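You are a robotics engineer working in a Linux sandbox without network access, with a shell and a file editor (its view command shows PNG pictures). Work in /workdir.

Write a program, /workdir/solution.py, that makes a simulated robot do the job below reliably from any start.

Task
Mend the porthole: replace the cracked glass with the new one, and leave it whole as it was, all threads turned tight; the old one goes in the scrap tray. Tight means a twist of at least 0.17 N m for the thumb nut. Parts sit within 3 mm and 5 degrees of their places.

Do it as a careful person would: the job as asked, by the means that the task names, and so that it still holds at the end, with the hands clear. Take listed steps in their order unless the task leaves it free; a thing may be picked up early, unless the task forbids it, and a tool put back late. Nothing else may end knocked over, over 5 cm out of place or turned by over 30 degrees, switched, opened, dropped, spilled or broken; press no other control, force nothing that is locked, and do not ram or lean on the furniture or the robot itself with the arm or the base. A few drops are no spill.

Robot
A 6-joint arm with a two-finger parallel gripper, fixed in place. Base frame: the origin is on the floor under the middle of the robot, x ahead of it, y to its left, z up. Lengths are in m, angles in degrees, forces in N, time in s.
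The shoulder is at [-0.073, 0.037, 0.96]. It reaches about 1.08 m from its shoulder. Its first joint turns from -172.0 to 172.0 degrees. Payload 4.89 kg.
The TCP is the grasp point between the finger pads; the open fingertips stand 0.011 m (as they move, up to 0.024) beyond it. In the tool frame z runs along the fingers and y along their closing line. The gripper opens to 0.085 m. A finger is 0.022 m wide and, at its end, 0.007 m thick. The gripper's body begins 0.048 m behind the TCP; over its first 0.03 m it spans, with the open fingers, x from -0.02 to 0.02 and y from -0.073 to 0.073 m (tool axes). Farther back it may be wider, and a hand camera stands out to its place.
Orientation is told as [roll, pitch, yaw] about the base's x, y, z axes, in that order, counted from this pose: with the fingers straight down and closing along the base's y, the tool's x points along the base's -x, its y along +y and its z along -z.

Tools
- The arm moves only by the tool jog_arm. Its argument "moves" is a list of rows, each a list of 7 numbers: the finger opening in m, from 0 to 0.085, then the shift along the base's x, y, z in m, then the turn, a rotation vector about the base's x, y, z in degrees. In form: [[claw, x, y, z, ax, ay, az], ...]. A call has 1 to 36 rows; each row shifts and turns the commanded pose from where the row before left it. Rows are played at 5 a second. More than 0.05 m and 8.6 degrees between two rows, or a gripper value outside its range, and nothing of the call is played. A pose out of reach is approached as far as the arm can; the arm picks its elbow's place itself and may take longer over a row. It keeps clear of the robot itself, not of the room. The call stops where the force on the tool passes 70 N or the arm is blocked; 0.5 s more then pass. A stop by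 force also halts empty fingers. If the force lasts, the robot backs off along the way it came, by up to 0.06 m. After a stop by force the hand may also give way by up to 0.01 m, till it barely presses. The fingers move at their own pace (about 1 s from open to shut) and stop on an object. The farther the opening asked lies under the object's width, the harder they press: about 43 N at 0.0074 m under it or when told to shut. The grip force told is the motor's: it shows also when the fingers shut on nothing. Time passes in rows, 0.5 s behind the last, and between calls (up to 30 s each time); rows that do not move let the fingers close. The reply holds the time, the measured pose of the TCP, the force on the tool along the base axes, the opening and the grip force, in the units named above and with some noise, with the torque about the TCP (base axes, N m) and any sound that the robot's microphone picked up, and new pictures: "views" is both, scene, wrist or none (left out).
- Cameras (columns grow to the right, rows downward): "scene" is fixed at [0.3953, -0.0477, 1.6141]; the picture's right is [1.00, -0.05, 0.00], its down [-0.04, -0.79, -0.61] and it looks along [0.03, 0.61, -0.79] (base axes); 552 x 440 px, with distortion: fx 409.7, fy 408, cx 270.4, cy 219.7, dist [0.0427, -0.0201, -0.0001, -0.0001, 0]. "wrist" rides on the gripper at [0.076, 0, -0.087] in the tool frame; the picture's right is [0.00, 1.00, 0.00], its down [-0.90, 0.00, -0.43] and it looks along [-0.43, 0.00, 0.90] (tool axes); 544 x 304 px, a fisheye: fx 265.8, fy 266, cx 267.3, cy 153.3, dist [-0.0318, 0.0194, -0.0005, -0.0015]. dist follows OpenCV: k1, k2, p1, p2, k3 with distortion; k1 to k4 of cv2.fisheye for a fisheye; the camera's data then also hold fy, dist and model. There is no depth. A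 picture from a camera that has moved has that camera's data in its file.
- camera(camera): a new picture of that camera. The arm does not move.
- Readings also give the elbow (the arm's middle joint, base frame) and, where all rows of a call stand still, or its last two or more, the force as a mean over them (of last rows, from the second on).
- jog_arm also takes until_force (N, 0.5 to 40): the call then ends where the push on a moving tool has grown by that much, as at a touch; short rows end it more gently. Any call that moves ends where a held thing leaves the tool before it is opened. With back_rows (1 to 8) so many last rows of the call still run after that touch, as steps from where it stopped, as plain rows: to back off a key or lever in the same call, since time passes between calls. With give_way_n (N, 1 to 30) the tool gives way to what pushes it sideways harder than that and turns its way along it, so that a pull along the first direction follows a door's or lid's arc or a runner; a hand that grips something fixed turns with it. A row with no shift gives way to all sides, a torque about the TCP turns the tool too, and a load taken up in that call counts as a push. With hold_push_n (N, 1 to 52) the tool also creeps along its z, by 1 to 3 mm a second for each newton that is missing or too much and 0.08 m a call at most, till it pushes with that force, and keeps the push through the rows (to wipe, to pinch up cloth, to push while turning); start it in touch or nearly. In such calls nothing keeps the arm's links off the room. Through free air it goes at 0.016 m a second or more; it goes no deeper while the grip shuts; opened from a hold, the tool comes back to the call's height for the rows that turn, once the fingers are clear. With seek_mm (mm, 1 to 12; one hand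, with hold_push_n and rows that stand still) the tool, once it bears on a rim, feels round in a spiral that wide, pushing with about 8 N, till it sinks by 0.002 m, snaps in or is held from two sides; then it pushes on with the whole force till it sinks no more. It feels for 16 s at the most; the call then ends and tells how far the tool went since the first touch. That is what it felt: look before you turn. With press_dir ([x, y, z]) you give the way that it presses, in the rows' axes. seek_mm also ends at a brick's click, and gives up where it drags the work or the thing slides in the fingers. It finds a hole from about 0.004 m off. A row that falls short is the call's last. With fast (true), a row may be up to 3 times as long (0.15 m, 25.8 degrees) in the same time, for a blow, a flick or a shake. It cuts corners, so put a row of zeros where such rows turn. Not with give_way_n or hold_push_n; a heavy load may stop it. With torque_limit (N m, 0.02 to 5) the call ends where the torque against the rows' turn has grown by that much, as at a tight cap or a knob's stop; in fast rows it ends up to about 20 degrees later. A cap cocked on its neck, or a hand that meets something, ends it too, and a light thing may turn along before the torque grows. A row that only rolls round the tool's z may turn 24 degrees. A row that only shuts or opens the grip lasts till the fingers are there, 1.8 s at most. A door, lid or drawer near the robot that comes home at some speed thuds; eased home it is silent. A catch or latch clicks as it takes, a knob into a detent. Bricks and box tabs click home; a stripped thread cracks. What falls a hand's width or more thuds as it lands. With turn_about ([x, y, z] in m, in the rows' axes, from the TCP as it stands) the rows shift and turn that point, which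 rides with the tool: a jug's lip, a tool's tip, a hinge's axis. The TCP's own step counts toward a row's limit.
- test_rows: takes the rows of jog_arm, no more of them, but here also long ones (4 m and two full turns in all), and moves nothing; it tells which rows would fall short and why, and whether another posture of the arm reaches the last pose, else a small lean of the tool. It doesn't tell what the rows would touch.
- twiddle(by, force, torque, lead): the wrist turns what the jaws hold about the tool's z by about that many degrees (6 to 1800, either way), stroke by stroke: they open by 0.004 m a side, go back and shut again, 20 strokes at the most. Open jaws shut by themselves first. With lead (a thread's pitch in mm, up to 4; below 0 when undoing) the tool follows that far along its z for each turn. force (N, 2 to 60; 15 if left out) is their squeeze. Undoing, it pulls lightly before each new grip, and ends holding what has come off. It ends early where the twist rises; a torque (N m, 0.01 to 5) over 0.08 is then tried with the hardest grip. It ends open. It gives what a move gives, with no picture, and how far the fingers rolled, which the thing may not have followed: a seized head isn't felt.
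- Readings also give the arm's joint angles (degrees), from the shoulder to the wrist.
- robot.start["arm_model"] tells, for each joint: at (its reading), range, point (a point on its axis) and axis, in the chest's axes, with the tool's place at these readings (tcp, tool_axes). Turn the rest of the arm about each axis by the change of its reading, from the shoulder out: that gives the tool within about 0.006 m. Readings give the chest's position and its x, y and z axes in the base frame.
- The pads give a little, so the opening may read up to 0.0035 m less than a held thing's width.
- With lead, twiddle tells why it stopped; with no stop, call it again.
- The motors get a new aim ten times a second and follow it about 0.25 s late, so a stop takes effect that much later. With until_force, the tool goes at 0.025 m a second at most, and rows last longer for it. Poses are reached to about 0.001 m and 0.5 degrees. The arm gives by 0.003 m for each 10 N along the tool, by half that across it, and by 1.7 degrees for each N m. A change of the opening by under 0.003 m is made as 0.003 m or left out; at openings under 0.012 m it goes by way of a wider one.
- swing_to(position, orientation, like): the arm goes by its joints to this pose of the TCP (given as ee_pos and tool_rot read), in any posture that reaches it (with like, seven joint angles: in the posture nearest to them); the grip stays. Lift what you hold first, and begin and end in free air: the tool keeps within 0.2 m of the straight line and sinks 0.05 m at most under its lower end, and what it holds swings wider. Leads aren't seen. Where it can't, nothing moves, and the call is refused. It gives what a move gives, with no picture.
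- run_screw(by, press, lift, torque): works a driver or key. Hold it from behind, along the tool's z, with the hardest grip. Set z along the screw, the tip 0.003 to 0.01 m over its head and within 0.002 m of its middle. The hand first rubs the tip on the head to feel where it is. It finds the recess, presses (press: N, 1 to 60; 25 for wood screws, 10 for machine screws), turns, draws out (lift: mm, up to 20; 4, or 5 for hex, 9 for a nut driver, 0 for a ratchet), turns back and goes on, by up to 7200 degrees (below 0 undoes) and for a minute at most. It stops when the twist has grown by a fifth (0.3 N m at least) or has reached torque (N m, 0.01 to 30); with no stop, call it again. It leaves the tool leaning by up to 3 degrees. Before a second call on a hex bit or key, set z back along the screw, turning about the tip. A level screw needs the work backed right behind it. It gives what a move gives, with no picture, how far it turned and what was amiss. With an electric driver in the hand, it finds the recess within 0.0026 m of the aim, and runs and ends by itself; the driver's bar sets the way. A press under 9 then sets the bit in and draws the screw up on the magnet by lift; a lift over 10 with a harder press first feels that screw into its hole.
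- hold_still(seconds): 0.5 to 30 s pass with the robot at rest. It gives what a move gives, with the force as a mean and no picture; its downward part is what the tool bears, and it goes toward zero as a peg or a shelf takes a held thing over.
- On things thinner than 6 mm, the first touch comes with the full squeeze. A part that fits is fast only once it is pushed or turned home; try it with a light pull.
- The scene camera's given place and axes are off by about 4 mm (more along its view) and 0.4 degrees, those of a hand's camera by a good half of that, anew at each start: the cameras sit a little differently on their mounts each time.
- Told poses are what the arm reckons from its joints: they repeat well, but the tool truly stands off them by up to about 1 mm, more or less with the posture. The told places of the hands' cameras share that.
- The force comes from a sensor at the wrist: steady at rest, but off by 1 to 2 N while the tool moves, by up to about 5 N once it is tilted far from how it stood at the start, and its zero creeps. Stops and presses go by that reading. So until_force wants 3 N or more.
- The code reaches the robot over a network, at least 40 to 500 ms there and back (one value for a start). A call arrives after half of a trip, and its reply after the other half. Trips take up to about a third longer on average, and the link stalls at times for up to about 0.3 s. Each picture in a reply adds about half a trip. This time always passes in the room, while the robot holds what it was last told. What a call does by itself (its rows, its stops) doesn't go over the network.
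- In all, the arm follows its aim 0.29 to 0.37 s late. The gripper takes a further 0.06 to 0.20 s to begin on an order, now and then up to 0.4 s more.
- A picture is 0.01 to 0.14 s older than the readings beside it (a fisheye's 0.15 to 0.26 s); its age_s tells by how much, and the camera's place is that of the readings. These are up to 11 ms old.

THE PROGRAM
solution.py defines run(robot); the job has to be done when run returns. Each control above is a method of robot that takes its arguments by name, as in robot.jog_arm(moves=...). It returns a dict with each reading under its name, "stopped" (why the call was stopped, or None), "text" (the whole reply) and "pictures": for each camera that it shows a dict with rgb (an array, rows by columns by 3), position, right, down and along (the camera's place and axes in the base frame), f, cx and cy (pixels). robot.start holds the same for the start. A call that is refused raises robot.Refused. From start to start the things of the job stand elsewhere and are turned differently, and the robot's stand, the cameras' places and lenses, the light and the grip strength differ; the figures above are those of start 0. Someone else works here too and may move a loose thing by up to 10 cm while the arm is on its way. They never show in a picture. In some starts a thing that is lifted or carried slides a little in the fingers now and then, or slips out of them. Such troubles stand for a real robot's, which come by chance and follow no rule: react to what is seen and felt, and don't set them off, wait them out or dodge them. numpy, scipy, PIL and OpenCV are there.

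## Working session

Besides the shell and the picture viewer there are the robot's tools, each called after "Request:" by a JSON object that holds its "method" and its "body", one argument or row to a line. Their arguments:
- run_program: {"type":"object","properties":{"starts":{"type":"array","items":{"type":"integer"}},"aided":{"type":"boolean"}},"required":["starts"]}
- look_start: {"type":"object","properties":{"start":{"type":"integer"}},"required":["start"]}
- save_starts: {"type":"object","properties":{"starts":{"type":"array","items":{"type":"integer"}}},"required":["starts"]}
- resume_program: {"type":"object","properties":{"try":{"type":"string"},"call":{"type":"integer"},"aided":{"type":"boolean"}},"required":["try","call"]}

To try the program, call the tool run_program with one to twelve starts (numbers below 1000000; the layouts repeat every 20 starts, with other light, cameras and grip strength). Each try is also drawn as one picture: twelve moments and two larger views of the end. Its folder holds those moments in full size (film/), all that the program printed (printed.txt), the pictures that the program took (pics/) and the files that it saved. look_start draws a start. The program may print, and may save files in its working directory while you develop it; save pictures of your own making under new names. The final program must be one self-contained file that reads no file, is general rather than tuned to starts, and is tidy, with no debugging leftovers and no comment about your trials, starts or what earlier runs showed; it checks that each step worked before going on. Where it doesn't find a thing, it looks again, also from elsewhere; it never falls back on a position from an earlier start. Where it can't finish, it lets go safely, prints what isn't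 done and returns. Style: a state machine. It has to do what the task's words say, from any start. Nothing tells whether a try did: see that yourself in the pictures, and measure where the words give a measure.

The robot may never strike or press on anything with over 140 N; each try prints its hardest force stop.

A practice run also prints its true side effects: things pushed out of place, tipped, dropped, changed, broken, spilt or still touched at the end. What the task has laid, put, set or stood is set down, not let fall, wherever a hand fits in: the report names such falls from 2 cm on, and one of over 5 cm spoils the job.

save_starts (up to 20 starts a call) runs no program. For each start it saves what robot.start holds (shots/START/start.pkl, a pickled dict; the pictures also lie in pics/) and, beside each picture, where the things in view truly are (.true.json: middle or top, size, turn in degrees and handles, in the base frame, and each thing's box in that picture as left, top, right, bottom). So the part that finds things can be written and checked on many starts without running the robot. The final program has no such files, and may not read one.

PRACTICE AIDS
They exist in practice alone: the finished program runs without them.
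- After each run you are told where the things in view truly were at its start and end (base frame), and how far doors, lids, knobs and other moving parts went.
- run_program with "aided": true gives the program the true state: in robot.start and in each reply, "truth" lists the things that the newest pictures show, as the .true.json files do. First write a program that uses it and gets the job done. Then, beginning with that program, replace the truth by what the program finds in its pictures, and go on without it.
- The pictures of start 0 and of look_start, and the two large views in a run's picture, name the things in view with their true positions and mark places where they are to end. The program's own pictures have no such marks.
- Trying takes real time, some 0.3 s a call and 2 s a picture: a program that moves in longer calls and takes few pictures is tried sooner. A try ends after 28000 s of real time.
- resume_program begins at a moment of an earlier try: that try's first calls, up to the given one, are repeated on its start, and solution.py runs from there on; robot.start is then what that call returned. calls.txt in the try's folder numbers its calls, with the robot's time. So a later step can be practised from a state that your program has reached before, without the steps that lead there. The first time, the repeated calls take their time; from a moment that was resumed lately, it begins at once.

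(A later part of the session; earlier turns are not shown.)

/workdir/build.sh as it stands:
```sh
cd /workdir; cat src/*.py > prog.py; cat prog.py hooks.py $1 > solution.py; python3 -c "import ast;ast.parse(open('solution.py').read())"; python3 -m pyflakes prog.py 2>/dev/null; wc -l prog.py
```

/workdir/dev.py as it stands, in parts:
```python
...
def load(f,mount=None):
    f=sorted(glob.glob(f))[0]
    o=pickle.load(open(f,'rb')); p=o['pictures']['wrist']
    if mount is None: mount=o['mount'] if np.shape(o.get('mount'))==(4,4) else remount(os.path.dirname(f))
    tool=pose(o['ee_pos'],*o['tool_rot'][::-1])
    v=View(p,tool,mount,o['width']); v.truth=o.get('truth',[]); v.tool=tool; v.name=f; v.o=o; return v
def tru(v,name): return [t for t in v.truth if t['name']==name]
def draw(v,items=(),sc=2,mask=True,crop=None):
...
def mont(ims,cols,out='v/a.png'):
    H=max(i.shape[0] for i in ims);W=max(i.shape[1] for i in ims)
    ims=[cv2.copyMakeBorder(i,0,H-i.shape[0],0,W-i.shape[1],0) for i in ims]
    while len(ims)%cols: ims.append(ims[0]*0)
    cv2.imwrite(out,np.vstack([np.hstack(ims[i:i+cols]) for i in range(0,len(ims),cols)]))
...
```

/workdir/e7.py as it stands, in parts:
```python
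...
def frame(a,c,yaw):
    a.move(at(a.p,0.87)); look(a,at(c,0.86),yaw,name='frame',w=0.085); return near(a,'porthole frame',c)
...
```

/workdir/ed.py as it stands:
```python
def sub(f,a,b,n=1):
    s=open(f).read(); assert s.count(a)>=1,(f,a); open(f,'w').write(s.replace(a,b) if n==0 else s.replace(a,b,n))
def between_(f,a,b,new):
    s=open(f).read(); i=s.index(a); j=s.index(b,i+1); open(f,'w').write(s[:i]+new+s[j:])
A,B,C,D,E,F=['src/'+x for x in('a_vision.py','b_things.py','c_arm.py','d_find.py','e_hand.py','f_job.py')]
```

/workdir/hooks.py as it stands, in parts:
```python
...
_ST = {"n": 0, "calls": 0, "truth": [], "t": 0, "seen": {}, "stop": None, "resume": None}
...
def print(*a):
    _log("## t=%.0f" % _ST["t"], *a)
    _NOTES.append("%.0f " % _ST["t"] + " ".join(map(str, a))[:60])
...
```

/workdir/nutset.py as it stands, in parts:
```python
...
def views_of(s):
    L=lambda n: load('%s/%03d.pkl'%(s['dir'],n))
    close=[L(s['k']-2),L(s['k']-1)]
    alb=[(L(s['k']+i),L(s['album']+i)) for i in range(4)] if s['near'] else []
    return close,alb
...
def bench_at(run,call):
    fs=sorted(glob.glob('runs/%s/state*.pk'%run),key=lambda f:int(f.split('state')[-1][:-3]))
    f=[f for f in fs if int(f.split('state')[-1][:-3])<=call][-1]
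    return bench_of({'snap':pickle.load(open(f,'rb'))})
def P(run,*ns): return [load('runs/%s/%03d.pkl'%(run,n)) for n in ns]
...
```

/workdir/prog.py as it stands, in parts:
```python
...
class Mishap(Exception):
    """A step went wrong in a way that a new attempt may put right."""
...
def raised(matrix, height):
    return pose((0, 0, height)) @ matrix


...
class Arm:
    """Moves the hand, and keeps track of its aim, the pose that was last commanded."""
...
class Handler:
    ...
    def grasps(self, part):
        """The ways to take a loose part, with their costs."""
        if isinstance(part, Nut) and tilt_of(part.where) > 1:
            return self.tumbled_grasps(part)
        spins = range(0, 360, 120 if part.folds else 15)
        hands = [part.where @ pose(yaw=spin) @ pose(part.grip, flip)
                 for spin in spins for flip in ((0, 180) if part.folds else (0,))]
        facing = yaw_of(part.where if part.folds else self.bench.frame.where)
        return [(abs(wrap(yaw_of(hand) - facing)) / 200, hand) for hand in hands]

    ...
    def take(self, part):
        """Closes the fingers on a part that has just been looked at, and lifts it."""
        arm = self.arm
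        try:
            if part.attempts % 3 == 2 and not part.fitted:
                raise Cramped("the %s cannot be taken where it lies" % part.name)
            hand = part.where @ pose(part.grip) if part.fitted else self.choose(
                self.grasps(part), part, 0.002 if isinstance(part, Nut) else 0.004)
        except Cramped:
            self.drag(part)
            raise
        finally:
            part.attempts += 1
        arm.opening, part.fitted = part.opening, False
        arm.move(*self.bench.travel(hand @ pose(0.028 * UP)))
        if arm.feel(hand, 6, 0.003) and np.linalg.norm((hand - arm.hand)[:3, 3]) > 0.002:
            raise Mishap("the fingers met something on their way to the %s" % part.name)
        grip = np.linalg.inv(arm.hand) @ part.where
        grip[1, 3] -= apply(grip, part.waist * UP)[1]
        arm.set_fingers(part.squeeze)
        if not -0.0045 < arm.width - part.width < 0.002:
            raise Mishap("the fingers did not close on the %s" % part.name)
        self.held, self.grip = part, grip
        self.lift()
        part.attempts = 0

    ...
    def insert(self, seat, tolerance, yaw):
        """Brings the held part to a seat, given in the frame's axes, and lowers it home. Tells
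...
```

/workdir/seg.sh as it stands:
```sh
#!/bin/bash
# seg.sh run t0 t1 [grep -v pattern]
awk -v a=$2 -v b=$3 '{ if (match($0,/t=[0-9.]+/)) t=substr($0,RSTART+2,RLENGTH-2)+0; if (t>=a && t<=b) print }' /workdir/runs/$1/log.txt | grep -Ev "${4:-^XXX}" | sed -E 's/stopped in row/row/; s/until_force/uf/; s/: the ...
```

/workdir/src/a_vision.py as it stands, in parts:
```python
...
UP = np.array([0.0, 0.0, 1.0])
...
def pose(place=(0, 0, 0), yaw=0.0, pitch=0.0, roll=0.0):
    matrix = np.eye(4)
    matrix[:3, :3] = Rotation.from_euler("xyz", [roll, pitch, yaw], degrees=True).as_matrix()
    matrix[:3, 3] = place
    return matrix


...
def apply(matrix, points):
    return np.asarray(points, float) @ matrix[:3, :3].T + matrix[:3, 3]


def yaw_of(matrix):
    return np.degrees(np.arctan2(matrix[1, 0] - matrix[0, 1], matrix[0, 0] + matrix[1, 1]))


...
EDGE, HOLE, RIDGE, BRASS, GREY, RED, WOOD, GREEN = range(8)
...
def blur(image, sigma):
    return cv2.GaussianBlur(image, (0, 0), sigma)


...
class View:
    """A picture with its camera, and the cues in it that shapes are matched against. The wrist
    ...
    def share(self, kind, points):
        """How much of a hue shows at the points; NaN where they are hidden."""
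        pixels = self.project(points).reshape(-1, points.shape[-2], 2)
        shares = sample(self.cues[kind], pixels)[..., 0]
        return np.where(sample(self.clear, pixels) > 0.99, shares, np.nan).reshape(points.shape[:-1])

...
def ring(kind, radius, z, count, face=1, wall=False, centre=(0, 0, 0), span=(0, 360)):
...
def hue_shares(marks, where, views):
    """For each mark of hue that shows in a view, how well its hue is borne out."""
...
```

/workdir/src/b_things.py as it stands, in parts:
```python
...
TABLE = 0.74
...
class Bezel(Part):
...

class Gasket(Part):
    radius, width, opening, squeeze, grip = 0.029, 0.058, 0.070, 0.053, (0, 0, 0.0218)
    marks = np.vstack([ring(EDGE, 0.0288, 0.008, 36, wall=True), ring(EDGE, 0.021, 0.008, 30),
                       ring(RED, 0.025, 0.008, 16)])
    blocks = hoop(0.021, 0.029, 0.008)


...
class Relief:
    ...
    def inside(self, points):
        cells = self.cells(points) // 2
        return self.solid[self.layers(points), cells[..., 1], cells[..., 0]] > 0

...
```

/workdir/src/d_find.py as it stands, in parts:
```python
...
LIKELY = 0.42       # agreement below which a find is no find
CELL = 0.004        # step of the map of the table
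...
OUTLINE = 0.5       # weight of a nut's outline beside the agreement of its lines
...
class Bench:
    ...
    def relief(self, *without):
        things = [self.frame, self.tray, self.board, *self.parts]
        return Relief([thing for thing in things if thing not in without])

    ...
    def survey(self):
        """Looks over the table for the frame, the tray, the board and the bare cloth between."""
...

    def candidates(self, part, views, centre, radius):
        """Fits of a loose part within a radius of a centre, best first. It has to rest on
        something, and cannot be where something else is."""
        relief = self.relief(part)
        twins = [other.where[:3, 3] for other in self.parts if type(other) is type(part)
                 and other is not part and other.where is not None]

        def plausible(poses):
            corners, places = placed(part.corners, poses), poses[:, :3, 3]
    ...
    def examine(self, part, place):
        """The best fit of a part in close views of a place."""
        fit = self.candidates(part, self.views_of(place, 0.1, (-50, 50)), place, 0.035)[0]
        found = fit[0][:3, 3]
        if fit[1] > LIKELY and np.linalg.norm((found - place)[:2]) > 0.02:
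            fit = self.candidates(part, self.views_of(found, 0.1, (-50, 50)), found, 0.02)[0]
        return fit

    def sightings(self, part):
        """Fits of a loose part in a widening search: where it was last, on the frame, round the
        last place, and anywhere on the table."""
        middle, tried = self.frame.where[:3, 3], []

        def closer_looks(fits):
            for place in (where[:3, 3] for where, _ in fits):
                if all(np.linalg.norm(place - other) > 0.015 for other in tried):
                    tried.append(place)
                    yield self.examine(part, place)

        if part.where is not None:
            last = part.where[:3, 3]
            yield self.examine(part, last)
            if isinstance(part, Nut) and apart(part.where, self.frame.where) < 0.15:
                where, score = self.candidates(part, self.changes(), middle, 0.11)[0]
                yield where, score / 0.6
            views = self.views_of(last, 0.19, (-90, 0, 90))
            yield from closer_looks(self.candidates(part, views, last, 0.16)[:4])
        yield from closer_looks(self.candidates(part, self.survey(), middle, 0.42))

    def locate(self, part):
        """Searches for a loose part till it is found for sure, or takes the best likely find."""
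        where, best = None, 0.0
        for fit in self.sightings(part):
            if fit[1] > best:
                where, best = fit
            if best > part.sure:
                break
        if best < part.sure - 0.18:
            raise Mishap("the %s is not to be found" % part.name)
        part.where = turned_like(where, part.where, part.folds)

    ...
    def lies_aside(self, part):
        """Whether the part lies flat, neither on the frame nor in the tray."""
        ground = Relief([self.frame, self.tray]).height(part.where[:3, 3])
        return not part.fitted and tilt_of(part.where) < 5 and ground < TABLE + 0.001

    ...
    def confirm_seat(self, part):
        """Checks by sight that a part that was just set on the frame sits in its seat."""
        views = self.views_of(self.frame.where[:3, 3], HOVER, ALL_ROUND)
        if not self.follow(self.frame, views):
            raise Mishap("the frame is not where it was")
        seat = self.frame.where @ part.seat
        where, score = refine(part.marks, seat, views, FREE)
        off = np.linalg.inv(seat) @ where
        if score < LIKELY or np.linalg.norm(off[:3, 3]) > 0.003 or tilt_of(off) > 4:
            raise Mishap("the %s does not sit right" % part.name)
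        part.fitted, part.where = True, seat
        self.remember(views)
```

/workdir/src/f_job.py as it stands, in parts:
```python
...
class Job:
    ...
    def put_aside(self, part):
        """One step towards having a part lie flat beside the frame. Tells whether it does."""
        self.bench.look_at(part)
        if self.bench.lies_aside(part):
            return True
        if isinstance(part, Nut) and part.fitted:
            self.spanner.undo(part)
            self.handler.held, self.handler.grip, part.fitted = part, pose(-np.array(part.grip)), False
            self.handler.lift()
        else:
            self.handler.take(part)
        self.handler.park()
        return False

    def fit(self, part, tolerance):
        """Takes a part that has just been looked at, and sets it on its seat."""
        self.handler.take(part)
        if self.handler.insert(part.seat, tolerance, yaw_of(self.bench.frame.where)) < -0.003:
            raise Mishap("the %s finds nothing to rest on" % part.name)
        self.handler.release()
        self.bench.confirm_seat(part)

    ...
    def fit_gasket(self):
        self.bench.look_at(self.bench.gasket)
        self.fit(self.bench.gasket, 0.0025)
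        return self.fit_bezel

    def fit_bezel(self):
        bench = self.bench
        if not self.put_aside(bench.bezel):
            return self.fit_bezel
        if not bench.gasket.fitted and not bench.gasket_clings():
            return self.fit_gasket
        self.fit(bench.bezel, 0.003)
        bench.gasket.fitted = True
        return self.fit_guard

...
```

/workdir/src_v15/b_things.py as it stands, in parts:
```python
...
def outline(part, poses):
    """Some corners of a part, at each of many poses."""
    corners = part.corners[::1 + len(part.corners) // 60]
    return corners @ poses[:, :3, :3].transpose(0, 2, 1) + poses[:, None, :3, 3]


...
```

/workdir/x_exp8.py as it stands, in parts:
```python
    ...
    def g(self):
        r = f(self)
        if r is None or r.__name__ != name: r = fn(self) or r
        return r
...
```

```bash
cd /workdir && cat > ed1.py <<'EOF'
from ed import *
between_(D,'    def sightings(self, part):','    def locate(self, part):','''    def specks(self, nut, views):
        """Places on the table where the views show a lone speck of brass, the clearest first."""
        steps = np.arange(-1.0, 1.0, CELL)
        spots = np.dstack(np.meshgrid(steps, steps, TABLE + 0.008))
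        brass = [np.nan_to_num(view.share(BRASS, spots)).astype(np.float32) for view in views]
        lone = np.sort([blur(share, 1.5) - 2 * blur(share, 6) for share in brass], axis=0)[-2:].mean(0)
        peaks = (lone == cv2.dilate(lone, np.ones((9, 9)))) & (lone > 0.12)
        for other in self.nuts:
            if other is not nut:
                peaks &= np.linalg.norm(spots - other.where[:3, 3], axis=2) > 0.022
        return spots[peaks][np.argsort(-lone[peaks])][:3]

    def sightings(self, part):
        """Fits of a loose part in a widening search: where it was last, round that place, on the
        frame, and anywhere on the table."""
        middle, tried = self.frame.where[:3, 3], []

        def closer_looks(views, centre, radius, count):
            places = [where[:3, 3] for where, _ in self.candidates(part, views, centre, radius)]
            if isinstance(part, Nut):
                places = [*self.specks(part, views), *places[:2]]
            for place in places[:count]:
                if all(np.linalg.norm(place - other) > 0.015 for other in tried):
                    tried.append(place)
                    yield self.examine(part, place)

        if part.where is not None:
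            last = part.where[:3, 3]
            yield self.examine(part, last)
            if isinstance(part, Nut):
                yield self.astray_on_frame(part)
            yield from closer_looks(self.views_of(last, 0.19, (-90, 0, 90)), last, 0.16, 4)
        yield from closer_looks(self.survey(), middle, 0.42, 6)
        if isinstance(part, Nut):
            scene = View(self.arm.robot.camera(camera="scene")["pictures"]["scene"])
            for place in self.specks(part, [scene]):
                yield self.examine(part, place)

    def astray_on_frame(self, nut):
        """The best fit of a nut among what is new on the frame, where it shows no outline."""
        changes = self.changes()
        where, score = self.candidates(nut, changes, self.frame.where[:3, 3], 0.11)[0]
        if score > 0.12:
            views = changes + self.views_of(where[:3, 3], 0.1, (-50, 50))
            where, score = self.candidates(nut, views, where[:3, 3], 0.012)[0]
        return where, score + OUTLINE * 0.6

''')
sub(D,"        found = fit[0][:3, 3]\n        if fit[1] > LIKELY and","        found = fit[0][:3, 3]\n        if fit[1] > part.sure - 0.25 and")
EOF
python3 ed1.py; cat > t4.py <<'EOF'
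from nutset import *
r='024_start372'; b=bench_at(r,209); nut=b.nuts[0]; nut.where=None
import re
log=open('runs/%s/log.txt'%r).read().split('\n'); pics=[]
for l in log:
    if l.startswith('  pic'): pics.append(int(l.split()[1]))
    if 'first nut r=0.42' in l or 'first nut r=0.16' in l:
        t=time.time(); print(l[21:28],pics[-3:],b.specks(nut,P(r,*pics[-3:])).round(3).tolist(),'%.1f'%(time.time()-t))
EOF
python3 t4.py | head -8; ./seg.sh 024_start370 500 760 "^  c|pic|SPOT" | cut -c1-170 | head -40
```

```text
r=0.16  [64, 65, 66] [[0.464, 0.348, 0.748]] 0.3
r=0.42  [71, 72, 73] [[0.464, 0.348, 0.748], [0.54, 0.784, 0.748], [0.548, -0.172, 0.748]] 0.2
r=0.16  [91, 92, 93] [[0.46, 0.344, 0.748], [0.768, 0.728, 0.748], [0.536, 0.784, 0.748]] 0.2
r=0.42  [98, 99, 100] [[0.46, 0.348, 0.748], [0.556, -0.14, 0.748], [0.756, 0.716, 0.748]] 0.2
r=0.16  [118, 119, 120] [[0.464, 0.348, 0.748], [0.632, 0.484, 0.748], [0.58, 0.424, 0.748]] 0.2
r=0.42  [129, 130, 131] [[0.46, 0.348, 0.748], [0.548, -0.172, 0.748], [0.536, 0.788, 0.748]] 0.2
r=0.16  [145, 146, 147] [[0.464, 0.344, 0.748], [0.632, 0.484, 0.748], [0.58, 0.424, 0.748]] 0.2
r=0.42  [154, 155, 156] [[0.464, 0.344, 0.748], [0.54, 0.784, 0.748], [0.548, -0.172, 0.748]] 0.2
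== STATE fit_bezel t=508 call 150
CANDIDATES bezel r=0.04 [476.0 421.1 748.2 y-127.4 t0.0] 0.86 [476.0 421.1 748.2 y-127.4 t0.0] 0.86 [476.0 421.1 748.2 y-7.4 t0.0] 0.86
LOCATE bezel [476.0 421.1 748.2 y-7.4 t0.0] err [-0.3, -0.3, 0.7] tilt 0
CHOOSE [478.0 420.8 769.2 y-7.4 t0.0]
## t=529 fit bezel: the held part slipped out of the fingers
== STATE recover t=529 call 158
== STATE fit_bezel t=535 call 161
CANDIDATES bezel r=0.04 [524.8 428.9 747.8 y-9.2 t0.0] 0.87 [524.8 428.9 747.8 y-129.2 t0.0] 0.87 [524.8 428.9 747.8 y-9.2 t0.0] 0.87
LOCATE bezel [524.8 428.9 747.8 y-9.2 t0.0] err [0.4, 0.0, 0.3] tilt 0
CHOOSE [526.8 428.5 768.8 y-9.2 t0.0]
SIGHT_GRIP bezel [-2.1 0.0 -21.5 y-0.1 t0.1] err [-0.6, -0.7, -0.3] tilt 0 -> [-2.0 0.0 -21.5 y-0.2 t0.4] err [-0.5, -0.7, -0.3] tilt 0
LOWER bezel -3.1
## t=573 fit bezel: the bezel finds nothing to rest on
== STATE recover t=573 call 172
CHOOSE [486.3 420.5 761.5 y-6.6 t0.4]
LOWER bezel 7.5
== STATE fit_bezel t=597 call 179
CANDIDATES bezel r=0.04 [484.5 421.4 745.8 y-126.5 t8.3] 0.83 [484.5 421.4 745.8 y113.4 t8.4] 0.83 [484.5 421.4 745.8 y-6.6 t8.3] 0.83
LOCATE bezel [484.5 421.4 745.8 y-6.5 t8.3] err [0.6, 0.0, -1.7] tilt 8
CHOOSE [483.5 420.6 766.9 y-6.5 t8.3]
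CHOOSE [486.8 420.5 761.0 y-6.5 t0.2]
LOWER bezel 7.7
== STATE fit_bezel t=624 call 191
CANDIDATES bezel r=0.04 [484.6 421.0 745.6 y-6.6 t7.9] 0.83 [484.6 421.0 745.6 y-6.6 t7.9] 0.83 [484.6 420.9 745.7 y-126.6 t7.7] 0.83
LOCATE bezel [484.6 421.0 745.6 y-6.6 t7.9] err [-0.3, -0.4, -1.9] tilt 8
CHOOSE [483.7 420.3 766.7 y-6.6 t7.9]
CHOOSE [486.4 420.5 760.7 y-6.6 t0.0]
LOWER bezel 7.5
== STATE fit_bezel t=650 call 203
CANDIDATES bezel r=0.04 [484.7 421.2 745.7 y-6.5 t8.2] 0.84 [484.7 421.2 745.6 y-126.4 t8.1] 0.84 [484.7 421.2 745.7 y-126.5 t8.2] 0.84
LOCATE bezel [484.7 421.2 745.7 y-6.5 t8.2] err [0.8, 0.8, -1.8] tilt 8
CHOOSE [483.8 420.3 766.8 y-6.5 t8.2]
CHOOSE [486.2 420.5 760.7 y-6.5 t0.3]
LOWER bezel 7.6
== STATE fit_bezel t=675 call 215
CANDIDATES bezel r=0.04 [483.9 420.5 745.7 y-126.5 t8.0] 0.83 [483.9 420.5 745.7 y-6.5 t8.0] 0.83 [483.9 420.5 745.8 y-6.5 t8.0] 0.83
LOCATE bezel [483.9 420.5 745.7 y-6.5 t8.0] err [-0.0, 0.1, -1.8] tilt 8
CHOOSE [483.0 419.5 766.8 y-6.5 t8.0]
CHOOSE [486.1 420.5 760.9 y-6.5 t0.1]
LOWER bezel 8.3
```

```bash
cd /workdir && ./seg.sh 023_start346 395 600 "pic|SPOT|w 0.08" | cut -c1-165 | head -48; grep -h "^LOWER bezel" runs/02[1-4]*/log.txt | awk '{print int($3+10.5)-10}' | sort -n | uniq -c | tr '\n' ';'; grep -l "STATE fit_gasket" runs/*/log.txt | tr '\n' ' '
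```

```text
CANDIDATES guard r=0.04 [398.7 497.3 740.2 y-114.3 t0.0] 0.76 [398.7 497.3 740.1 y5.7 t0.0] 0.76 [398.7 497.3 740.1 y125.7 t0.0] 0.76
LOCATE guard [398.7 497.3 740.2 y5.7 t0.0] err [-0.6, 0.3, 0.2] tilt 0
== STATE remove_bezel t=400 call 125
  c127 t=406.1 n=1  [0.5684, 0.4647, 0.8363] [-0.2, 0.1, 5.8] F [-0.8, 0.4, 0.2] Tz 0.04 w 0.072 0.1 q7 25.5 
  c128 t=408.7 n=10 uf=6 [0.5684, 0.4656, 0.8077] [-0.2, 0.2, 5.8] F [-0.2, 0.4, 0.5] Tz 0.04 w 0.072 0.1 q7 25.6 
  c129 t=409.9 n=1  [0.5684, 0.4655, 0.8078] [0.0, -0.3, 5.7] F [-0.4, -0.1, 0.7] Tz 0.04 w 0.06 40.4 q7 25.6 
  c130 t=412.3 n=13 uf=9 [0.5686, 0.4658, 0.8355] [0.1, -0.3, 5.7] F [-0.2, -0.1, -0.6] Tz 0.04 w 0.0499 0.1 q7 25.6 row 10: the held thing left the tool; t
## t=412 remove bezel: the held part slipped out of the fingers
== STATE recover t=412 call 130
  c131 t=413.6 n=1  [0.5686, 0.4658, 0.8356] [0.0, -0.3, 5.7] F [-0.2, 0.0, -0.5] Tz 0.04 w 0.0619 0.1 q7 25.6 
  c132 t=414.8 n=3  [0.5683, 0.4654, 0.8707] [0.1, -0.4, 5.7] F [-0.6, 0.3, -0.3] Tz 0.03 w 0.0619 0.0 q7 25.6 
== STATE remove_bezel t=416 call 133
CANDIDATES bezel r=0.04 [567.1 465.8 785.6 y-113.8 t0.0] 0.46 [567.1 465.8 785.5 y126.2 t0.0] 0.46 [566.7 465.4 786.4 y-114.4 t0.0] 0.45
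CANDIDATES bezel r=0.16 [565.5 465.2 787.1 y126.3 t0.0] 0.52 [565.4 465.4 788.7 y6.3 t0.0] 0.52 [566.0 465.0 785.6 y6.1 t0.0] 0.52
CANDIDATES bezel r=0.04 [566.8 465.7 786.3 y6.3 t0.0] 0.48 [565.6 464.6 788.0 y5.7 t0.0] 0.44 [565.6 464.6 787.8 y125.9 t0.0] 0.44
CANDIDATES bezel r=0.04 [567.4 465.7 786.6 y6.0 t0.0] 0.00 [566.1 467.6 785.7 y2.0 t0.0] 0.00 [566.7 466.3 788.3 y5.7 t0.0] 0.00
SURVEY None
CANDIDATES bezel r=0.42 [566.6 465.5 786.6 y125.1 t0.0] 0.55 [713.8 770.0 750.0 y48.8 t28.8] 0.30 [656.6 801.5 783.7 y94.6 t37.2] 0.21
CANDIDATES bezel r=0.04 [711.0 788.4 760.7 y73.3 t39.0] 0.13 [723.3 794.4 748.8 y75.4 t0.0] 0.12 [718.5 791.7 750.5 y-49.7 t0.0] 0.11
CANDIDATES bezel r=0.04 [636.5 806.6 781.3 y-138.9 t46.2] 0.15 [662.8 791.6 750.7 y-156.9 t15.6] 0.15 [663.2 791.5 749.1 y-157.2 t14.7] 0.14
CANDIDATES bezel r=0.04 [648.6 788.8 770.1 y74.7 t0.0] 0.02 [650.6 800.3 770.5 y-130.7 t0.0] 0.02 [632.4 791.9 778.6 y118.5 t0.0] 0.01
CANDIDATES bezel r=0.04 [678.7 776.7 776.2 y-76.5 t48.9] 0.09 [662.1 773.0 768.4 y165.8 t0.0] 0.05 [671.6 776.9 765.5 y171.3 t0.0] 0.01
CANDIDATES bezel r=0.04 [655.4 802.1 765.4 y-128.6 t0.0] 0.03 [641.0 789.9 772.4 y-59.7 t0.0] 0.01 [657.8 800.1 777.8 y-128.3 t0.0] 0.01
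LOCATE bezel [566.8 465.7 786.3 y6.3 t0.0] err [-0.5, -0.1, -1.2] tilt 0
CHOOSE [565.7 467.3 807.3 y-53.7 t0.0]
  c157 t=503.3 n=20  [0.5657, 0.4674, 0.8353] [-0.2, -0.1, -53.6] F [-0.6, 0.4, 0.0] Tz 0.05 w 0.072 0.1 q7 85.2 
  c158 t=505.9 n=10 uf=6 [0.5656, 0.4671, 0.8074] [-0.2, -0.2, -53.5] F [-0.5, 0.3, 0.3] Tz 0.05 w 0.072 0.0 q7 85.1 
  c159 t=507.2 n=1  [0.5655, 0.467, 0.8075] [0.3, 0.3, -53.5] F [-1.1, -0.1, 0.6] Tz 0.05 w 0.06 41.1 q7 84.9 
  c160 t=510.4 n=13 uf=9 [0.5659, 0.4669, 0.8454] [0.3, 0.3, -53.5] F [-0.8, -0.3, -2.2] Tz 0.03 w 0.06 41.4 q7 84.9 
CHOOSE [428.2 600.6 761.3 y6.3 t0.2]
  c162 t=520.5 n=19 uf=7.009997954272871 [0.4284, 0.6007, 0.796] [-0.2, 0.1, 6.4] F [-0.6, 0.0, -1.8] Tz 0.04 w 0.06 41.0 q7 41.1 
  c163 t=526.5 n=28 uf=4 [0.4282, 0.601, 0.7604] [-0.2, 0.1, 6.4] F [-0.3, 0.1, -1.1] Tz 0.05 w 0.06 41.1 q7 41.2 row 27
LOWER bezel -0.9
  c164 t=527.6 n=1  [0.4282, 0.6009, 0.7604] [-0.1, 0.0, 6.4] F [-0.5, -0.2, -0.1] Tz 0.05 w 0.0725 0.1 q7 41.2 
  c165 t=528.8 n=3  [0.4277, 0.6005, 0.7947] [-0.1, 0.1, 6.4] F [-0.4, -0.3, 0.0] Tz 0.03 w 0.0725 0.1 q7 41.2 
== STATE remove_bezel t=529 call 165
CANDIDATES bezel r=0.04 [430.3 601.3 739.9 y65.6 t0.0] 0.79 [430.3 601.3 739.9 y-54.4 t0.0] 0.79 [430.3 601.3 739.9 y-174.4 t0.0] 0.78
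LOCATE bezel [430.3 601.3 739.9 y65.6 t0.0] err [0.2, -0.0, 0.4] tilt 0
== STATE remove_gasket t=535 call 167
CANDIDATES gasket r=0.04 [566.2 465.7 780.2 y-130.6 t0.0] 0.61 [566.1 465.7 780.1 y-154.6 t0.0] 0.60 [566.2 465.6 780.2 y-1.5 t0.0] 0.59
LOCATE gasket [566.2 465.7 780.2 y0.0 t0.0] err [-0.8, 0.7, 1.2] tilt 0
CHOOSE [566.2 465.7 802.0 y15.0 t0.0]
  c171 t=544.9 n=5  [0.5664, 0.4656, 0.8297] [0.0, 0.1, 14.9] F [-1.0, 0.0, -0.2] Tz 0.05 w 0.0703 0.1 q7 16.4 
  c172 t=547.5 n=10 uf=6 [0.5662, 0.4651, 0.8016] [-0.1, 0.2, 14.9] F [-0.6, 0.2, -0.2] Tz 0.05 w 0.0703 0.0 q7 16.5 
  c173 t=548.8 n=1  [0.566, 0.4651, 0.8025] [0.0, 0.2, 14.9] F [-1.1, 0.3, 0.3] Tz 0.05 w 0.0557 6.6 q7 16.5 
  c174 t=550.2 n=4 uf=9 [0.5667, 0.4654, 0.8127] [-0.1, 0.2, 14.9] F [-0.7, 0.5, -0.3] Tz 0.03 w 0.0533 0.0 q7 16.5 
CHOOSE [717.9 408.8 761.5 y15.0 t0.2]
  c176 t=551.0 n=19 uf=7.009999266680383 [0.5668, 0.4655, 0.8148] [-0.1, 0.2, 14.9] F [-1.2, 0.4, -0.6] Tz 0.03 w 0.0533 0.0 q7 16.5 row 1: the held thing left the t
      1 -3;      1 -1;      8 0;     29 1;      1 6;     21 7;     45 8;      1 9;      2 22;runs/012_start200/log.txt runs/012_start202/log.txt runs/018_start248/log.txt runs/018_start249/log.txt 
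```

```bash
cd /workdir && for r in 012_start200 012_start202 018_start248 018_start249 020_start283; do echo $r; awk '/== STATE/{f=($3~/gasket/)} f' runs/$r/log.txt | grep -Ev "pic|SPOT|CANDID|w 0.08|SURVEY|STATE" | sed -E 's/stopped in row/row/; s/until_force=([0-9]+)[.0-9]*/uf\1/; s/: the force on the tool.*//; s/ q7.*row/ row/; s/ q7.*//; s/Tz [-0-9.]+ //' | cut -c1-140 | head -15; done 2>&1 | head -64; python3 - <<'EOF'
import pickle,glob
o=pickle.load(open('/workdir/runs/024_start372/001.pkl','rb'))
for t in o['truth']:
    if 'gasket' in t['name']: print(t)
EOF
```

```text
012_start200
012_start202
018_start248
018_start249
LOCATE gasket [492.9 577.0 745.0 y0.0 t0.0] err [0.9, 0.0, -4.0] tilt 180
LOCATE gasket [493.1 577.1 744.5 y0.0 t0.0] err [1.1, 0.1, -4.5] tilt 180
CHOOSE [493.1 577.1 776.8 y40.0 t0.0]
  c255 t=821.4 n=9  [0.4935, 0.5769, 0.7892] [0.0, -0.1, 39.9] F [0.1, -0.3, 0.2] w 0.0 32.0
  c256 t=826.2 n=19 uf4 [0.4938, 0.5768, 0.7727] [0.0, -0.1, 39.9] F [0.1, 0.1, 0.6] w 0.0 31.6 row 19
  c257 t=829.0 n=9 uf7 [0.5118, 0.5936, 0.7726] [0.0, -0.1, 39.9] F [-0.1, -0.7, -0.2] w 0.0 30.8
  c258 t=830.1 n=1  [0.5116, 0.5937, 0.7925] [0.0, -0.1, 39.9] F [0.5, -0.2, -0.2] w 0.0 32.0
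DRAG gasket
## t=830 fit gasket: the hand finds no room for the gasket
LOCATE gasket [499.1 581.3 743.0 y57.4 t12.7] err [7.6, 5.0, -6.1] tilt 180
CHOOSE [488.0 563.9 780.1 y-20.0 t0.0]
  c281 t=914.5 n=16  [0.488, 0.5641, 0.7921] [0.1, 0.1, -20.0] F [0.2, 0.1, 0.6] w 0.0 34.3
  c282 t=919.4 n=19 uf4 [0.4878, 0.564, 0.7771] [0.1, 0.0, -20.0] F [0.0, -0.5, 1.4] w 0.0 33.0 row 19
  c283 t=922.2 n=9 uf7 [0.4985, 0.5869, 0.7767] [0.1, 0.1, -20.0] F [0.0, -0.4, 0.0] w 0.0 34.8
  c284 t=923.3 n=1  [0.4984, 0.5866, 0.7967] [0.1, 0.0, -20.0] F [0.1, -0.6, 0.1] w 0.0 34.3
020_start283
LOCATE gasket [629.2 563.5 762.0 y178.2 t23.3] err [0.6, 0.5, -0.3] tilt 23
CHOOSE [620.6 563.8 782.0 y-1.8 t23.3]
  c173 t=540.8 n=16  [0.6099, 0.5645, 0.8081] [0.1, -23.3, -1.9] F [0.5, 0.3, 0.4] w 0.0703 0.0
  c174 t=543.7 n=10 uf6 [0.6206, 0.5641, 0.782] [0.1, -23.3, -1.9] F [0.3, 0.4, 0.6] w 0.0703 0.1
  c175 t=545.1 n=1  [0.6206, 0.5641, 0.7819] [0.1, -23.3, -1.9] F [0.3, 0.3, 0.5] w 0.054 0.4
  c176 t=547.8 n=9 uf9 [0.6204, 0.5639, 0.8058] [0.1, -23.2, -1.9] F [0.3, 0.3, 0.0] w 0.0533 0.0
CHOOSE [533.0 635.4 761.8 y-1.8 t0.0]
  c178 t=553.8 n=11 uf8 [0.5323, 0.6353, 0.7837] [0.0, 0.0, -1.9] F [0.1, 0.3, 0.3] w 0.0533 0.0
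## t=554 remove gasket: the gasket is no longer between the fingers
LOCATE gasket [629.3 563.7 761.9 y174.5 t23.8] err [0.7, 0.8, -0.4] tilt 23
CHOOSE [620.6 564.5 781.8 y39.5 t23.8]
  c190 t=590.0 n=11  [0.6095, 0.5657, 0.8074] [-17.3, -16.7, 42.2] F [0.5, -0.2, 0.7] w 0.0703 0.1
  c191 t=592.9 n=10 uf6 [0.6204, 0.564, 0.782] [-17.3, -16.7, 42.2] F [0.2, 0.1, 0.7] w 0.0703 0.1
  c192 t=594.3 n=1  [0.6204, 0.5639, 0.7819] [-17.3, -16.7, 42.2] F [-0.1, 0.3, 0.7] w 0.0535 0.8
## t=594 remove gasket: the fingers did not close on the gasket
{'name': 'porthole gasket', 'centre': [0.641, 0.427, 0.783], 'size': [0.058, 0.058, 0.008], 'yaw': -85.0, 'tilt': 0, 'foot_top_z': [0.779, 0.787]}
```

```bash
cd /workdir && cat > ed1.py <<'EOF'
from ed import *
sub(B,'''class Gasket(Part):
    radius, width, opening, squeeze, grip = 0.029, 0.058, 0.070, 0.053, (0, 0, 0.0218)
''','''class Gasket(Part):
    """It is soft, so it is taken by its wall, with one finger inside."""
    radius, width, opening, squeeze, grip = 0.029, 0.010, 0.022, 0.0, (0, 0.0235, 0.029)
    wall = ring(RED, 0.029, 0.003, 36, face=0)
''')
sub(E,"for spin in spins for flip in ((0, 180) if part.folds else (0,))]","for spin in spins for flip in (0, 180)]")
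sub(E,"        grip[1, 3] -= apply(grip, part.waist * UP)[1]\n","        aside = apply(grip, part.waist * UP)[1]\n        grip[1, 3] += np.sign(aside) * part.grip[1] - aside\n")
sub(F,'''        if self.bench.lies_aside(part):
            return True
''','''        if self.bench.lies_aside(part):
            return True
        if not part.fitted:
            self.bench.shun(part)
''')
sub(D,'''    def candidates(self, part''','''    def shun(self, part):
        """Strikes the place of a part off the bare table: something may lie under it."""
        if self.bare is not None:
            self.bare &= np.linalg.norm((self.spots - part.where[:3, 3])[..., :2], axis=2) > part.radius

    def candidates(self, part''')
sub(F,'''        self.handler.take(part)
        if self.handler.insert(part.seat, tolerance, yaw_of(self.bench.frame.where)) < -0.003:
''','''        self.handler.take(part)
        if self.handler.insert(part.seat, tolerance, yaw_of(self.bench.frame.where)) < -0.002:
''')
sub(F,'''        self.fit(bench.bezel, 0.003)
        bench.gasket.fitted = True
''','''        if not bench.gasket.fitted:
            bench.gasket.where = raised(bench.bezel.where, -Bezel.belly)
        self.fit(bench.bezel, 0.003)
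        bench.gasket.fitted = True
''')
EOF
python3 ed1.py; cat > x_b.py <<'EOF'

_ST["resume"] = "/workdir/runs/023_start346/state167.pk"; _ST["stop"] = "fit_guard"
def _sf(self, o, f=Arm.set_fingers):
    f(self, o); g = _ST["job"].bench.gasket
    if o == g.squeeze and self.width > 0.004: g.width = self.width + 0.001
Arm.set_fingers = _sf
TIME_LIMIT = 1000
EOF
bash build.sh x_b.py; grep -h "^LOWER" runs/024*/log.txt | awk '{v=$NF; $NF=""; $1=""; if(!($0 in mn)||v<mn[$0])mn[$0]=v; if(!($0 in mx)||v>mx[$0])mx[$0]=v} END{for(k in mn)print k,mn[k],mx[k]}'; sed -n 165,169p runs/023_start346/calls.txt | cut -c1-100
```

```text
1820 prog.py
 guard  -0.9 1.3
 third nut  -0.7 1.6
 cracked glass  0.0 1.2
 first nut  -0.6 2.0
 bezel  -3.1 9.4
 new glass  0.5 3.2
 second nut  -0.8 1.0
165 528.8 s jog_arm
166 530.9 s jog_arm
167 535.0 s jog_arm
168 538.5 s jog_arm
169 542.2 s jog_arm
```

Request:
{"method": "resume_program", "body": {
  "try": "023_start346",
  "call": 167,
  "aided": true
}}

```text
start 346: the program ran to its end; ended at 1045 s after 176 calls; force stops 0; side effects: none; picture: runs/025_start346/film.png
truly, at the start (base frame, m): porthole frame middle [0.567, 0.465, 0.774], turned -85.0 degrees; glass middle [0.671, 0.29, 0.758], turned 87.0 degrees; porthole gasket middle [0.567, 0.465, 0.783], turned -85.0 degrees; porthole bezel middle [0.579, 0.466, 0.792], turned -85.0 degrees; porthole guard middle [0.579, 0.466, 0.806], turned -85.0 degrees; thumb nut middle [0.614, 0.469, 0.807], turned -85.0 degrees; thumb nut middle [0.54, 0.503, 0.807], turned -85.0 degrees; thumb nut middle [0.547, 0.422, 0.807], turned -85.0 degrees; cracked glass middle [0.567, 0.465, 0.776], turned -85.0 degrees; scrap top [0.625, 0.659, 0.744], turned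 -93.0 degrees; white plug middle [0.546, 0.055, 0.746], turned -90.0 degrees; white plug middle [0.546, 0.085, 0.746], turned -90.0 degrees; red plug middle [0.548, 0.025, 0.746], turned -90.0 degrees; red plug middle [0.548, -0.005, 0.746], turned -90.0 degrees; white lead middle [0.648, 0.07, 0.743]; orange plug middle [0.548, -0.035, 0.746], turned -90.0 degrees
truly, at the end (base frame, m): porthole frame middle [0.567, 0.465, 0.774], turned -84.0 degrees; glass middle [0.567, 0.465, 0.776], turned 92.0 degrees; porthole gasket middle [0.719, 0.407, 0.744], turned -86.0 degrees; porthole bezel middle [0.435, 0.612, 0.744], turned -25.0 degrees; porthole guard middle [0.411, 0.498, 0.75], turned -85.0 degrees; thumb nut middle [0.695, 0.473, 0.747], turned -57.0 degrees; thumb nut middle [0.527, 0.586, 0.747], turned -43.0 degrees; thumb nut middle [0.447, 0.426, 0.747], turned -48.0 degrees; cracked glass middle [0.627, 0.659, 0.752], turned -91.0 degrees; scrap top [0.625, 0.659, 0.744], turned -93.0 degrees; leaflet middle [0.891, 0.399, 0.873], turned -91.0 degrees; porthole parts board middle [0.631, 0.224, 0.745], turned -90.0 degrees; scrap tray middle [0.625, 0.659, 0.756], turned -93.0 degrees; white lead middle [0.648, 0.07, 0.743]; white plug middle [0.546, 0.085, 0.746], turned -90.0 degrees; white plug middle [0.546, 0.055, 0.746], turned -90.0 degrees
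cpu 70 8 notes; 1041 Not done: fit gasket, fit bezel, fit guard, fit nuts, tighte
```

```bash
cd /workdir && cat > sh.sh <<'EOF'
#!/bin/bash
# sh.sh run t0 t1 [grep -v pattern]  (compact)
/workdir/seg.sh $1 $2 $3 "${4:-pic|SPOT|CANDID|w 0.08|SURVEY}" | sed -E 's/uf=([0-9]+)[.0-9]*/uf\1/; s/ q7.* row/ row/; s/ q7.*//; s/Tz [-0-9.]+ //; s/, /,/g' | cut -c1-150
EOF
chmod +x sh.sh; ./sh.sh 025_start346 0 590 | head -24; grep "^## " runs/025_start346/log.txt | cut -c1-110; awk '/STATE fit_gasket/{f=1} f' runs/025_start346/log.txt | grep -Ev "pic|SPOT|CANDID|w 0.08|SURVEY" | sed -E 's/until_force=([0-9]+)[.0-9]*/uf\1/; s/ q7.* row/ row/; s/ q7.*//; s/Tz [-0-9.]+ //; s/, /,/g' | cut -c1-140 | head -24
```

```text
== STATE remove_gasket t=0 call 0
LOCATE gasket [566.4 465.7 779.3 y-177.0 t6.0] err [-1.1,0.7,0.3] tilt 0
CHOOSE [586.2 460.6 810.5 y78.0 t6.0]
  c4 t=545.8 n=14  [0.5832,0.46,0.8385] [-5.8,-1.6,78.0] F [-0.6,0.5,-0.1] w 0.0216 0.0
  c5 t=548.4 n=10 uf6 [0.5863,0.4608,0.8108] [-5.8,-1.5,78.0] F [-0.2,0.4,0.0] w 0.0216 0.1
  c6 t=549.7 n=1  [0.5862,0.4609,0.8113] [-5.8,-1.5,78.0] F [-1.1,0.8,1.2] w 0.0 35.0
## t=550 remove gasket: the fingers did not close on the gasket
== STATE recover t=550 call 6
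  c7 t=551.3 n=1  [0.5864,0.4608,0.8113] [-5.8,-1.5,78.0] F [-0.1,0.1,3.2] w 0.012 0.1
  c8 t=552.6 n=3  [0.5828,0.4603,0.8451] [-5.8,-1.5,78.0] F [-0.7,0.5,-0.6] w 0.012 0.0
== STATE remove_gasket t=556 call 9
LOCATE gasket [564.9 465.1 780.0 y0.0 t0.0] err [-1.1,0.1,1.0] tilt 0
CHOOSE [581.5 448.4 809.0 y45.0 t0.0]
  c13 t=565.0 n=6  [0.5814,0.4486,0.8373] [-0.1,0.1,45.1] F [-0.7,0.1,-0.3] w 0.0223 0.1
  c14 t=567.6 n=10 uf6 [0.5814,0.4486,0.8092] [-0.1,0.1,45.1] F [-0.6,-0.2,0.7] w 0.0223 0.0
  c15 t=569.0 n=1  [0.5815,0.4486,0.811] [-0.2,0.0,45.1] F [-1.1,-0.1,4.3] w 0.0 34.0
## t=569 remove gasket: the fingers did not close on the gasket
== STATE recover t=569 call 15
  c16 t=570.1 n=1  [0.5819,0.4485,0.8108] [-0.2,0.0,45.1] F [-0.6,-0.6,4.0] w 0.012 0.1
  c17 t=571.3 n=3  [0.5814,0.4484,0.8438] [-0.2,0.0,45.1] F [-0.5,-0.2,-0.3] w 0.012 0.1
== STATE remove_gasket t=574 call 18
LOCATE gasket [565.5 465.8 779.8 y0.0 t0.0] err [-0.5,-0.2,0.8] tilt 0
CHOOSE [565.5 465.8 812.1 y80.0 t0.0]
  c22 t=582.3 n=2  [0.5654,0.466,0.8242] [-0.1,0.0,80.1] F [-0.5,-0.3,0.8] w 0.0 35.7
## t=550 remove gasket: the fingers did not close on the gasket
## t=569 remove gasket: the fingers did not close on the gasket
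## t=588 remove gasket: the gasket cannot be taken where it lies
## t=606 remove gasket: the fingers did not close on the gasket
## t=858 fit gasket: the fingers did not close on the gasket
## t=948 fit gasket: the fingers did not close on the gasket
## t=1041 fit gasket: the gasket cannot be taken where it lies
## t=1041 Not done: fit gasket, fit bezel, fit guard, fit nuts, tighten nuts, test nuts
== STATE fit_gasket t=791 call 97
LOCATE gasket [717.6 408.7 741.1 y0.0 t0.0] err [-0.4,0.7,1.1] tilt 0
CHOOSE [723.7 386.0 770.1 y15.0 t0.0]
  c115 t=853.9 n=12  [0.724,0.3855,0.7981] [-0.1,0.0,15.0] F [-1.0,-0.1,1.0] w 0.0223 0.1
  c116 t=856.5 n=10 uf6 [0.7238,0.3863,0.7705] [-0.1,0.0,15.1] F [-0.8,0.1,0.6] w 0.0223 0.1
  c117 t=858.0 n=1  [0.7241,0.3864,0.7714] [-0.1,0.0,15.1] F [-1.1,0.4,3.4] w 0.0 33.2
## t=858 fit gasket: the fingers did not close on the gasket
== STATE recover t=858 call 117
  c118 t=859.2 n=1  [0.7242,0.3865,0.7704] [0.0,0.0,15.1] F [-1.1,0.3,0.7] w 0.012 0.1
  c119 t=860.5 n=3  [0.7239,0.3863,0.8056] [-0.1,-0.1,15.1] F [-1.2,0.1,0.1] w 0.012 0.1
== STATE fit_gasket t=863 call 120
LOCATE gasket [717.9 409.4 740.8 y0.0 t0.0] err [-0.1,0.4,0.8] tilt 0
CHOOSE [706.1 429.7 769.8 y30.0 t0.0]
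  c144 t=943.6 n=9  [0.7064,0.4303,0.7974] [0.1,0.0,29.9] F [-1.3,-0.2,0.1] w 0.0216 0.1
  c145 t=946.2 n=10 uf6 [0.7052,0.43,0.7697] [0.0,-0.1,29.8] F [-0.8,0.2,0.6] w 0.0216 0.1
  c146 t=947.7 n=1  [0.706,0.4291,0.7714] [0.0,-0.1,29.8] F [-1.1,-0.5,4.0] w 0.0 33.8
## t=948 fit gasket: the fingers did not close on the gasket
== STATE recover t=948 call 146
  c147 t=948.9 n=1  [0.7057,0.4302,0.7714] [0.0,-0.1,29.8] F [-2.1,0.4,4.3] w 0.012 0.0
  c148 t=950.2 n=3  [0.7057,0.4299,0.8047] [0.0,-0.1,29.8] F [-1.1,-0.1,-0.1] w 0.012 0.1
== STATE fit_gasket t=953 call 149
LOCATE gasket [718.8 407.3 741.1 y0.0 t0.0] err [-0.2,0.3,1.1] tilt 0
CHOOSE [718.8 407.3 773.3 y-20.0 t0.0]
  c171 t=1035.8 n=12  [0.7192,0.4078,0.7856] [-0.1,0.4,-20.1] F [-0.4,0.3,0.5] w 0.0 35.6
```

```bash
cd /workdir && ./sh.sh 025_start346 588 660 | head -30;  ./sh.sh 025_start346 791 850 "pic|SPOT|^  c|SURVEY" | head -5; cat > t4.py <<'EOF'
from nutset import *
r='025_start346'
fs=sorted(glob.glob('runs/%s/0*.pkl'%r)); print(len(fs))
ims=[]
for f in (fs[1],fs[2],fs[-1],fs[-2]):
    v=load(f); t=tru(v,'porthole gasket')
    if t: ims.append(draw(v,[(Gasket.marks,pose(np.array(t[0]['centre'])-.004*UP))],3,False,(t[0]['centre'],64)))
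mont(ims,4)
EOF
python3 t4.py
```

```text
## t=588 remove gasket: the gasket cannot be taken where it lies
== STATE recover t=588 call 24
  c25 t=588.8 n=1  [0.5656,0.4659,0.8262] [-0.1,0.0,80.1] F [-0.9,0.1,0.1] w 0.012 0.0
  c26 t=590.1 n=3  [0.5655,0.4659,0.8612] [-0.1,0.0,80.1] F [-0.9,-0.1,-0.4] w 0.012 0.0
== STATE remove_gasket t=593 call 27
LOCATE gasket [565.3 465.8 779.9 y0.0 t0.0] err [-0.7,-0.2,0.9] tilt 0
CHOOSE [585.7 454.1 808.9 y60.0 t0.0]
  c31 t=601.4 n=4  [0.5858,0.454,0.8366] [0.2,0.1,60.1] F [-0.7,0.0,0.2] w 0.0223 0.1
  c32 t=604.1 n=10 uf6 [0.5856,0.4544,0.8084] [0.1,0.1,60.2] F [-0.8,0.6,0.6] w 0.0223 0.0
  c33 t=606.1 n=1  [0.5858,0.4544,0.811] [0.1,0.1,60.2] F [-1.4,-0.7,5.0] w 0.0 34.1
## t=606 remove gasket: the fingers did not close on the gasket
== STATE recover t=606 call 33
  c34 t=607.8 n=1  [0.5857,0.4544,0.811] [0.1,0.1,60.2] F [-0.8,0.0,-0.1] w 0.012 0.1
  c35 t=609.0 n=3  [0.5857,0.4541,0.8441] [0.1,0.1,60.2] F [-1.1,0.3,-0.5] w 0.012 0.3
== STATE remove_gasket t=612 call 36
LOCATE gasket [566.1 465.8 779.8 y0.0 t0.0] err [0.1,-0.2,0.8] tilt 0
CHOOSE [566.1 442.3 808.8 y-0.0 t0.0]
  c40 t=621.6 n=11  [0.5663,0.442,0.8366] [-0.2,0.1,0.1] F [-0.6,0.3,0.4] w 0.0223 0.0
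  c41 t=624.3 n=10 uf6 [0.5667,0.4424,0.8091] [-0.2,0.0,0.1] F [-0.9,0.3,0.6] w 0.0223 0.0
  c42 t=625.7 n=1  [0.5668,0.4424,0.8083] [0.2,0.3,0.1] F [-0.7,0.1,0.3] w 0.0113 44.1
  c43 t=627.2 n=4 uf9 [0.5659,0.4418,0.8196] [0.2,0.3,0.1] F [-0.3,0.0,-0.1] w 0.0113 43.8
CHOOSE [718.6 385.4 769.3 y-0.0 t0.0]
  c45 t=637.3 n=19 uf7 [0.7187,0.3851,0.7759] [0.2,0.3,0.1] F [-1.4,0.0,-0.1] w 0.0113 43.7
  c46 t=639.6 n=9 uf4 [0.7183,0.3852,0.7687] [0.2,0.3,0.1] F [-0.8,0.1,0.5] w 0.0113 43.5 row 8
LOWER gasket -0.6
  c47 t=640.8 n=1  [0.7182,0.3853,0.7686] [-0.2,0.1,0.1] F [-1.3,0.1,0.7] w 0.0216 0.1
  c48 t=642.1 n=3  [0.7187,0.3857,0.8032] [-0.2,0.0,0.1] F [-0.8,0.1,-0.2] w 0.0216 0.0
== STATE remove_gasket t=642 call 48
== STATE fit_gasket t=791 call 97
CANDIDATES gasket r=0.04 [717.8 408.6 741.1 y-1.0 t0.0] 0.57 [717.8 408.6 741.1 y-112.6 t0.0] 0.57 [717.8 408.6 741.1 y8.6 t0.0] 0.57
CANDIDATES gasket r=0.16 [717.8 408.7 741.0 y-127.1 t0.0] 0.74 [717.8 408.7 741.0 y-19.3 t0.0] 0.74 [717.8 408.7 741.0 y-5.1 t0.0] 0.74
CANDIDATES gasket r=0.04 [717.6 408.7 741.1 y165.9 t0.0] 0.57 [717.7 408.6 741.0 y-149.4 t0.0] 0.57 [717.6 408.7 741.1 y-166.7 t0.0] 0.57
CANDIDATES gasket r=0.42 [718.3 409.3 740.2 y13.0 t0.0] 0.78 [662.5 624.0 781.1 y-79.1 t47.3] 0.33 [595.8 702.3 773.7 y115.4 t27.2] 0.28
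100
```

View /workdir/v/a.png

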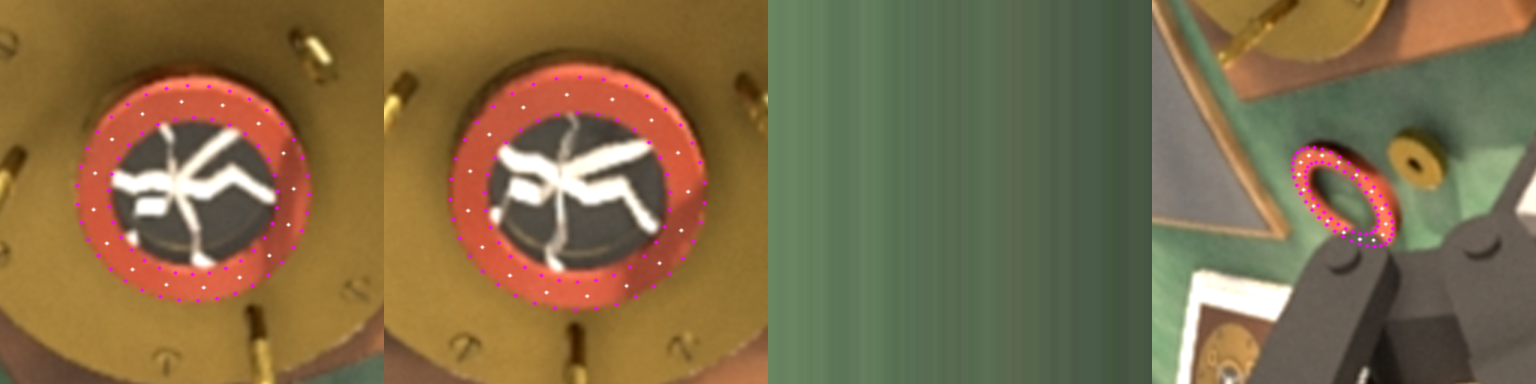

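```bash
cd /workdir && cat > ed1.py <<'EOF'
from ed import *
sub(B,"0.029, 0.010, 0.022, 0.0, (0, 0.0235, 0.029)\n","0.029, 0.0115, 0.022, 0.005, (0, 0.0235, 0.0262)\n    sure = 0.5\n")
sub(E,'''        bench = self.bench
        return bench.relief(part, *([bench.gasket] if part is bench.bezel else []))
''','''        """The relief without the part, and without what may cling to it or lie inside it."""
        bench = self.bench
        nested = {bench.bezel: [bench.gasket], bench.gasket: [bench.old_glass]}
        return bench.relief(part, *nested.get(part, []))
''')
sub(E,"np.linalg.norm((hand - arm.hand)[:3, 3]) > 0.002:","np.linalg.norm((hand - arm.hand)[:3, 3]) > 0.0037:")
sub(F,"self.fit(self.bench.gasket, 0.0025)","self.fit(self.bench.gasket, 0.0037)")
sub(D,'''            raise Mishap("the %s does not sit right" % part.name)
''','''            raise Mishap("the %s does not sit right" % part.name)
        if part is self.bezel:
            red = hue_shares(Gasket.wall, self.frame.where @ self.gasket.seat, views)
            if np.mean(red) < 0.15:
                raise Mishap("the gasket does not show under the bezel")
''')
EOF
python3 ed1.py; cat > t4.py <<'EOF'
from nutset import *
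for r in sorted(glob.glob('runs/024_*'))[:7]:
    r=r[5:]; b=bench_at(r,30); vs=P(r,2,3,4,5)
    print(r,'%.2f'%np.mean(hue_shares(Gasket.wall,b.frame.where@b.gasket.seat,vs)),end='; ')
EOF
python3 t4.py; cat > x_b.py <<'EOF'

_ST["resume"] = "/workdir/runs/023_start346/state167.pk"; _ST["stop"] = "fit_guard"
TIME_LIMIT = 1000
EOF
bash build.sh x_b.py
```

```text
024_start360 0.07; 024_start361 0.18; 024_start362 0.13; 024_start366 0.07; 024_start367 0.05; 024_start369 0.16; 024_start370 0.22; 1827 prog.py
```

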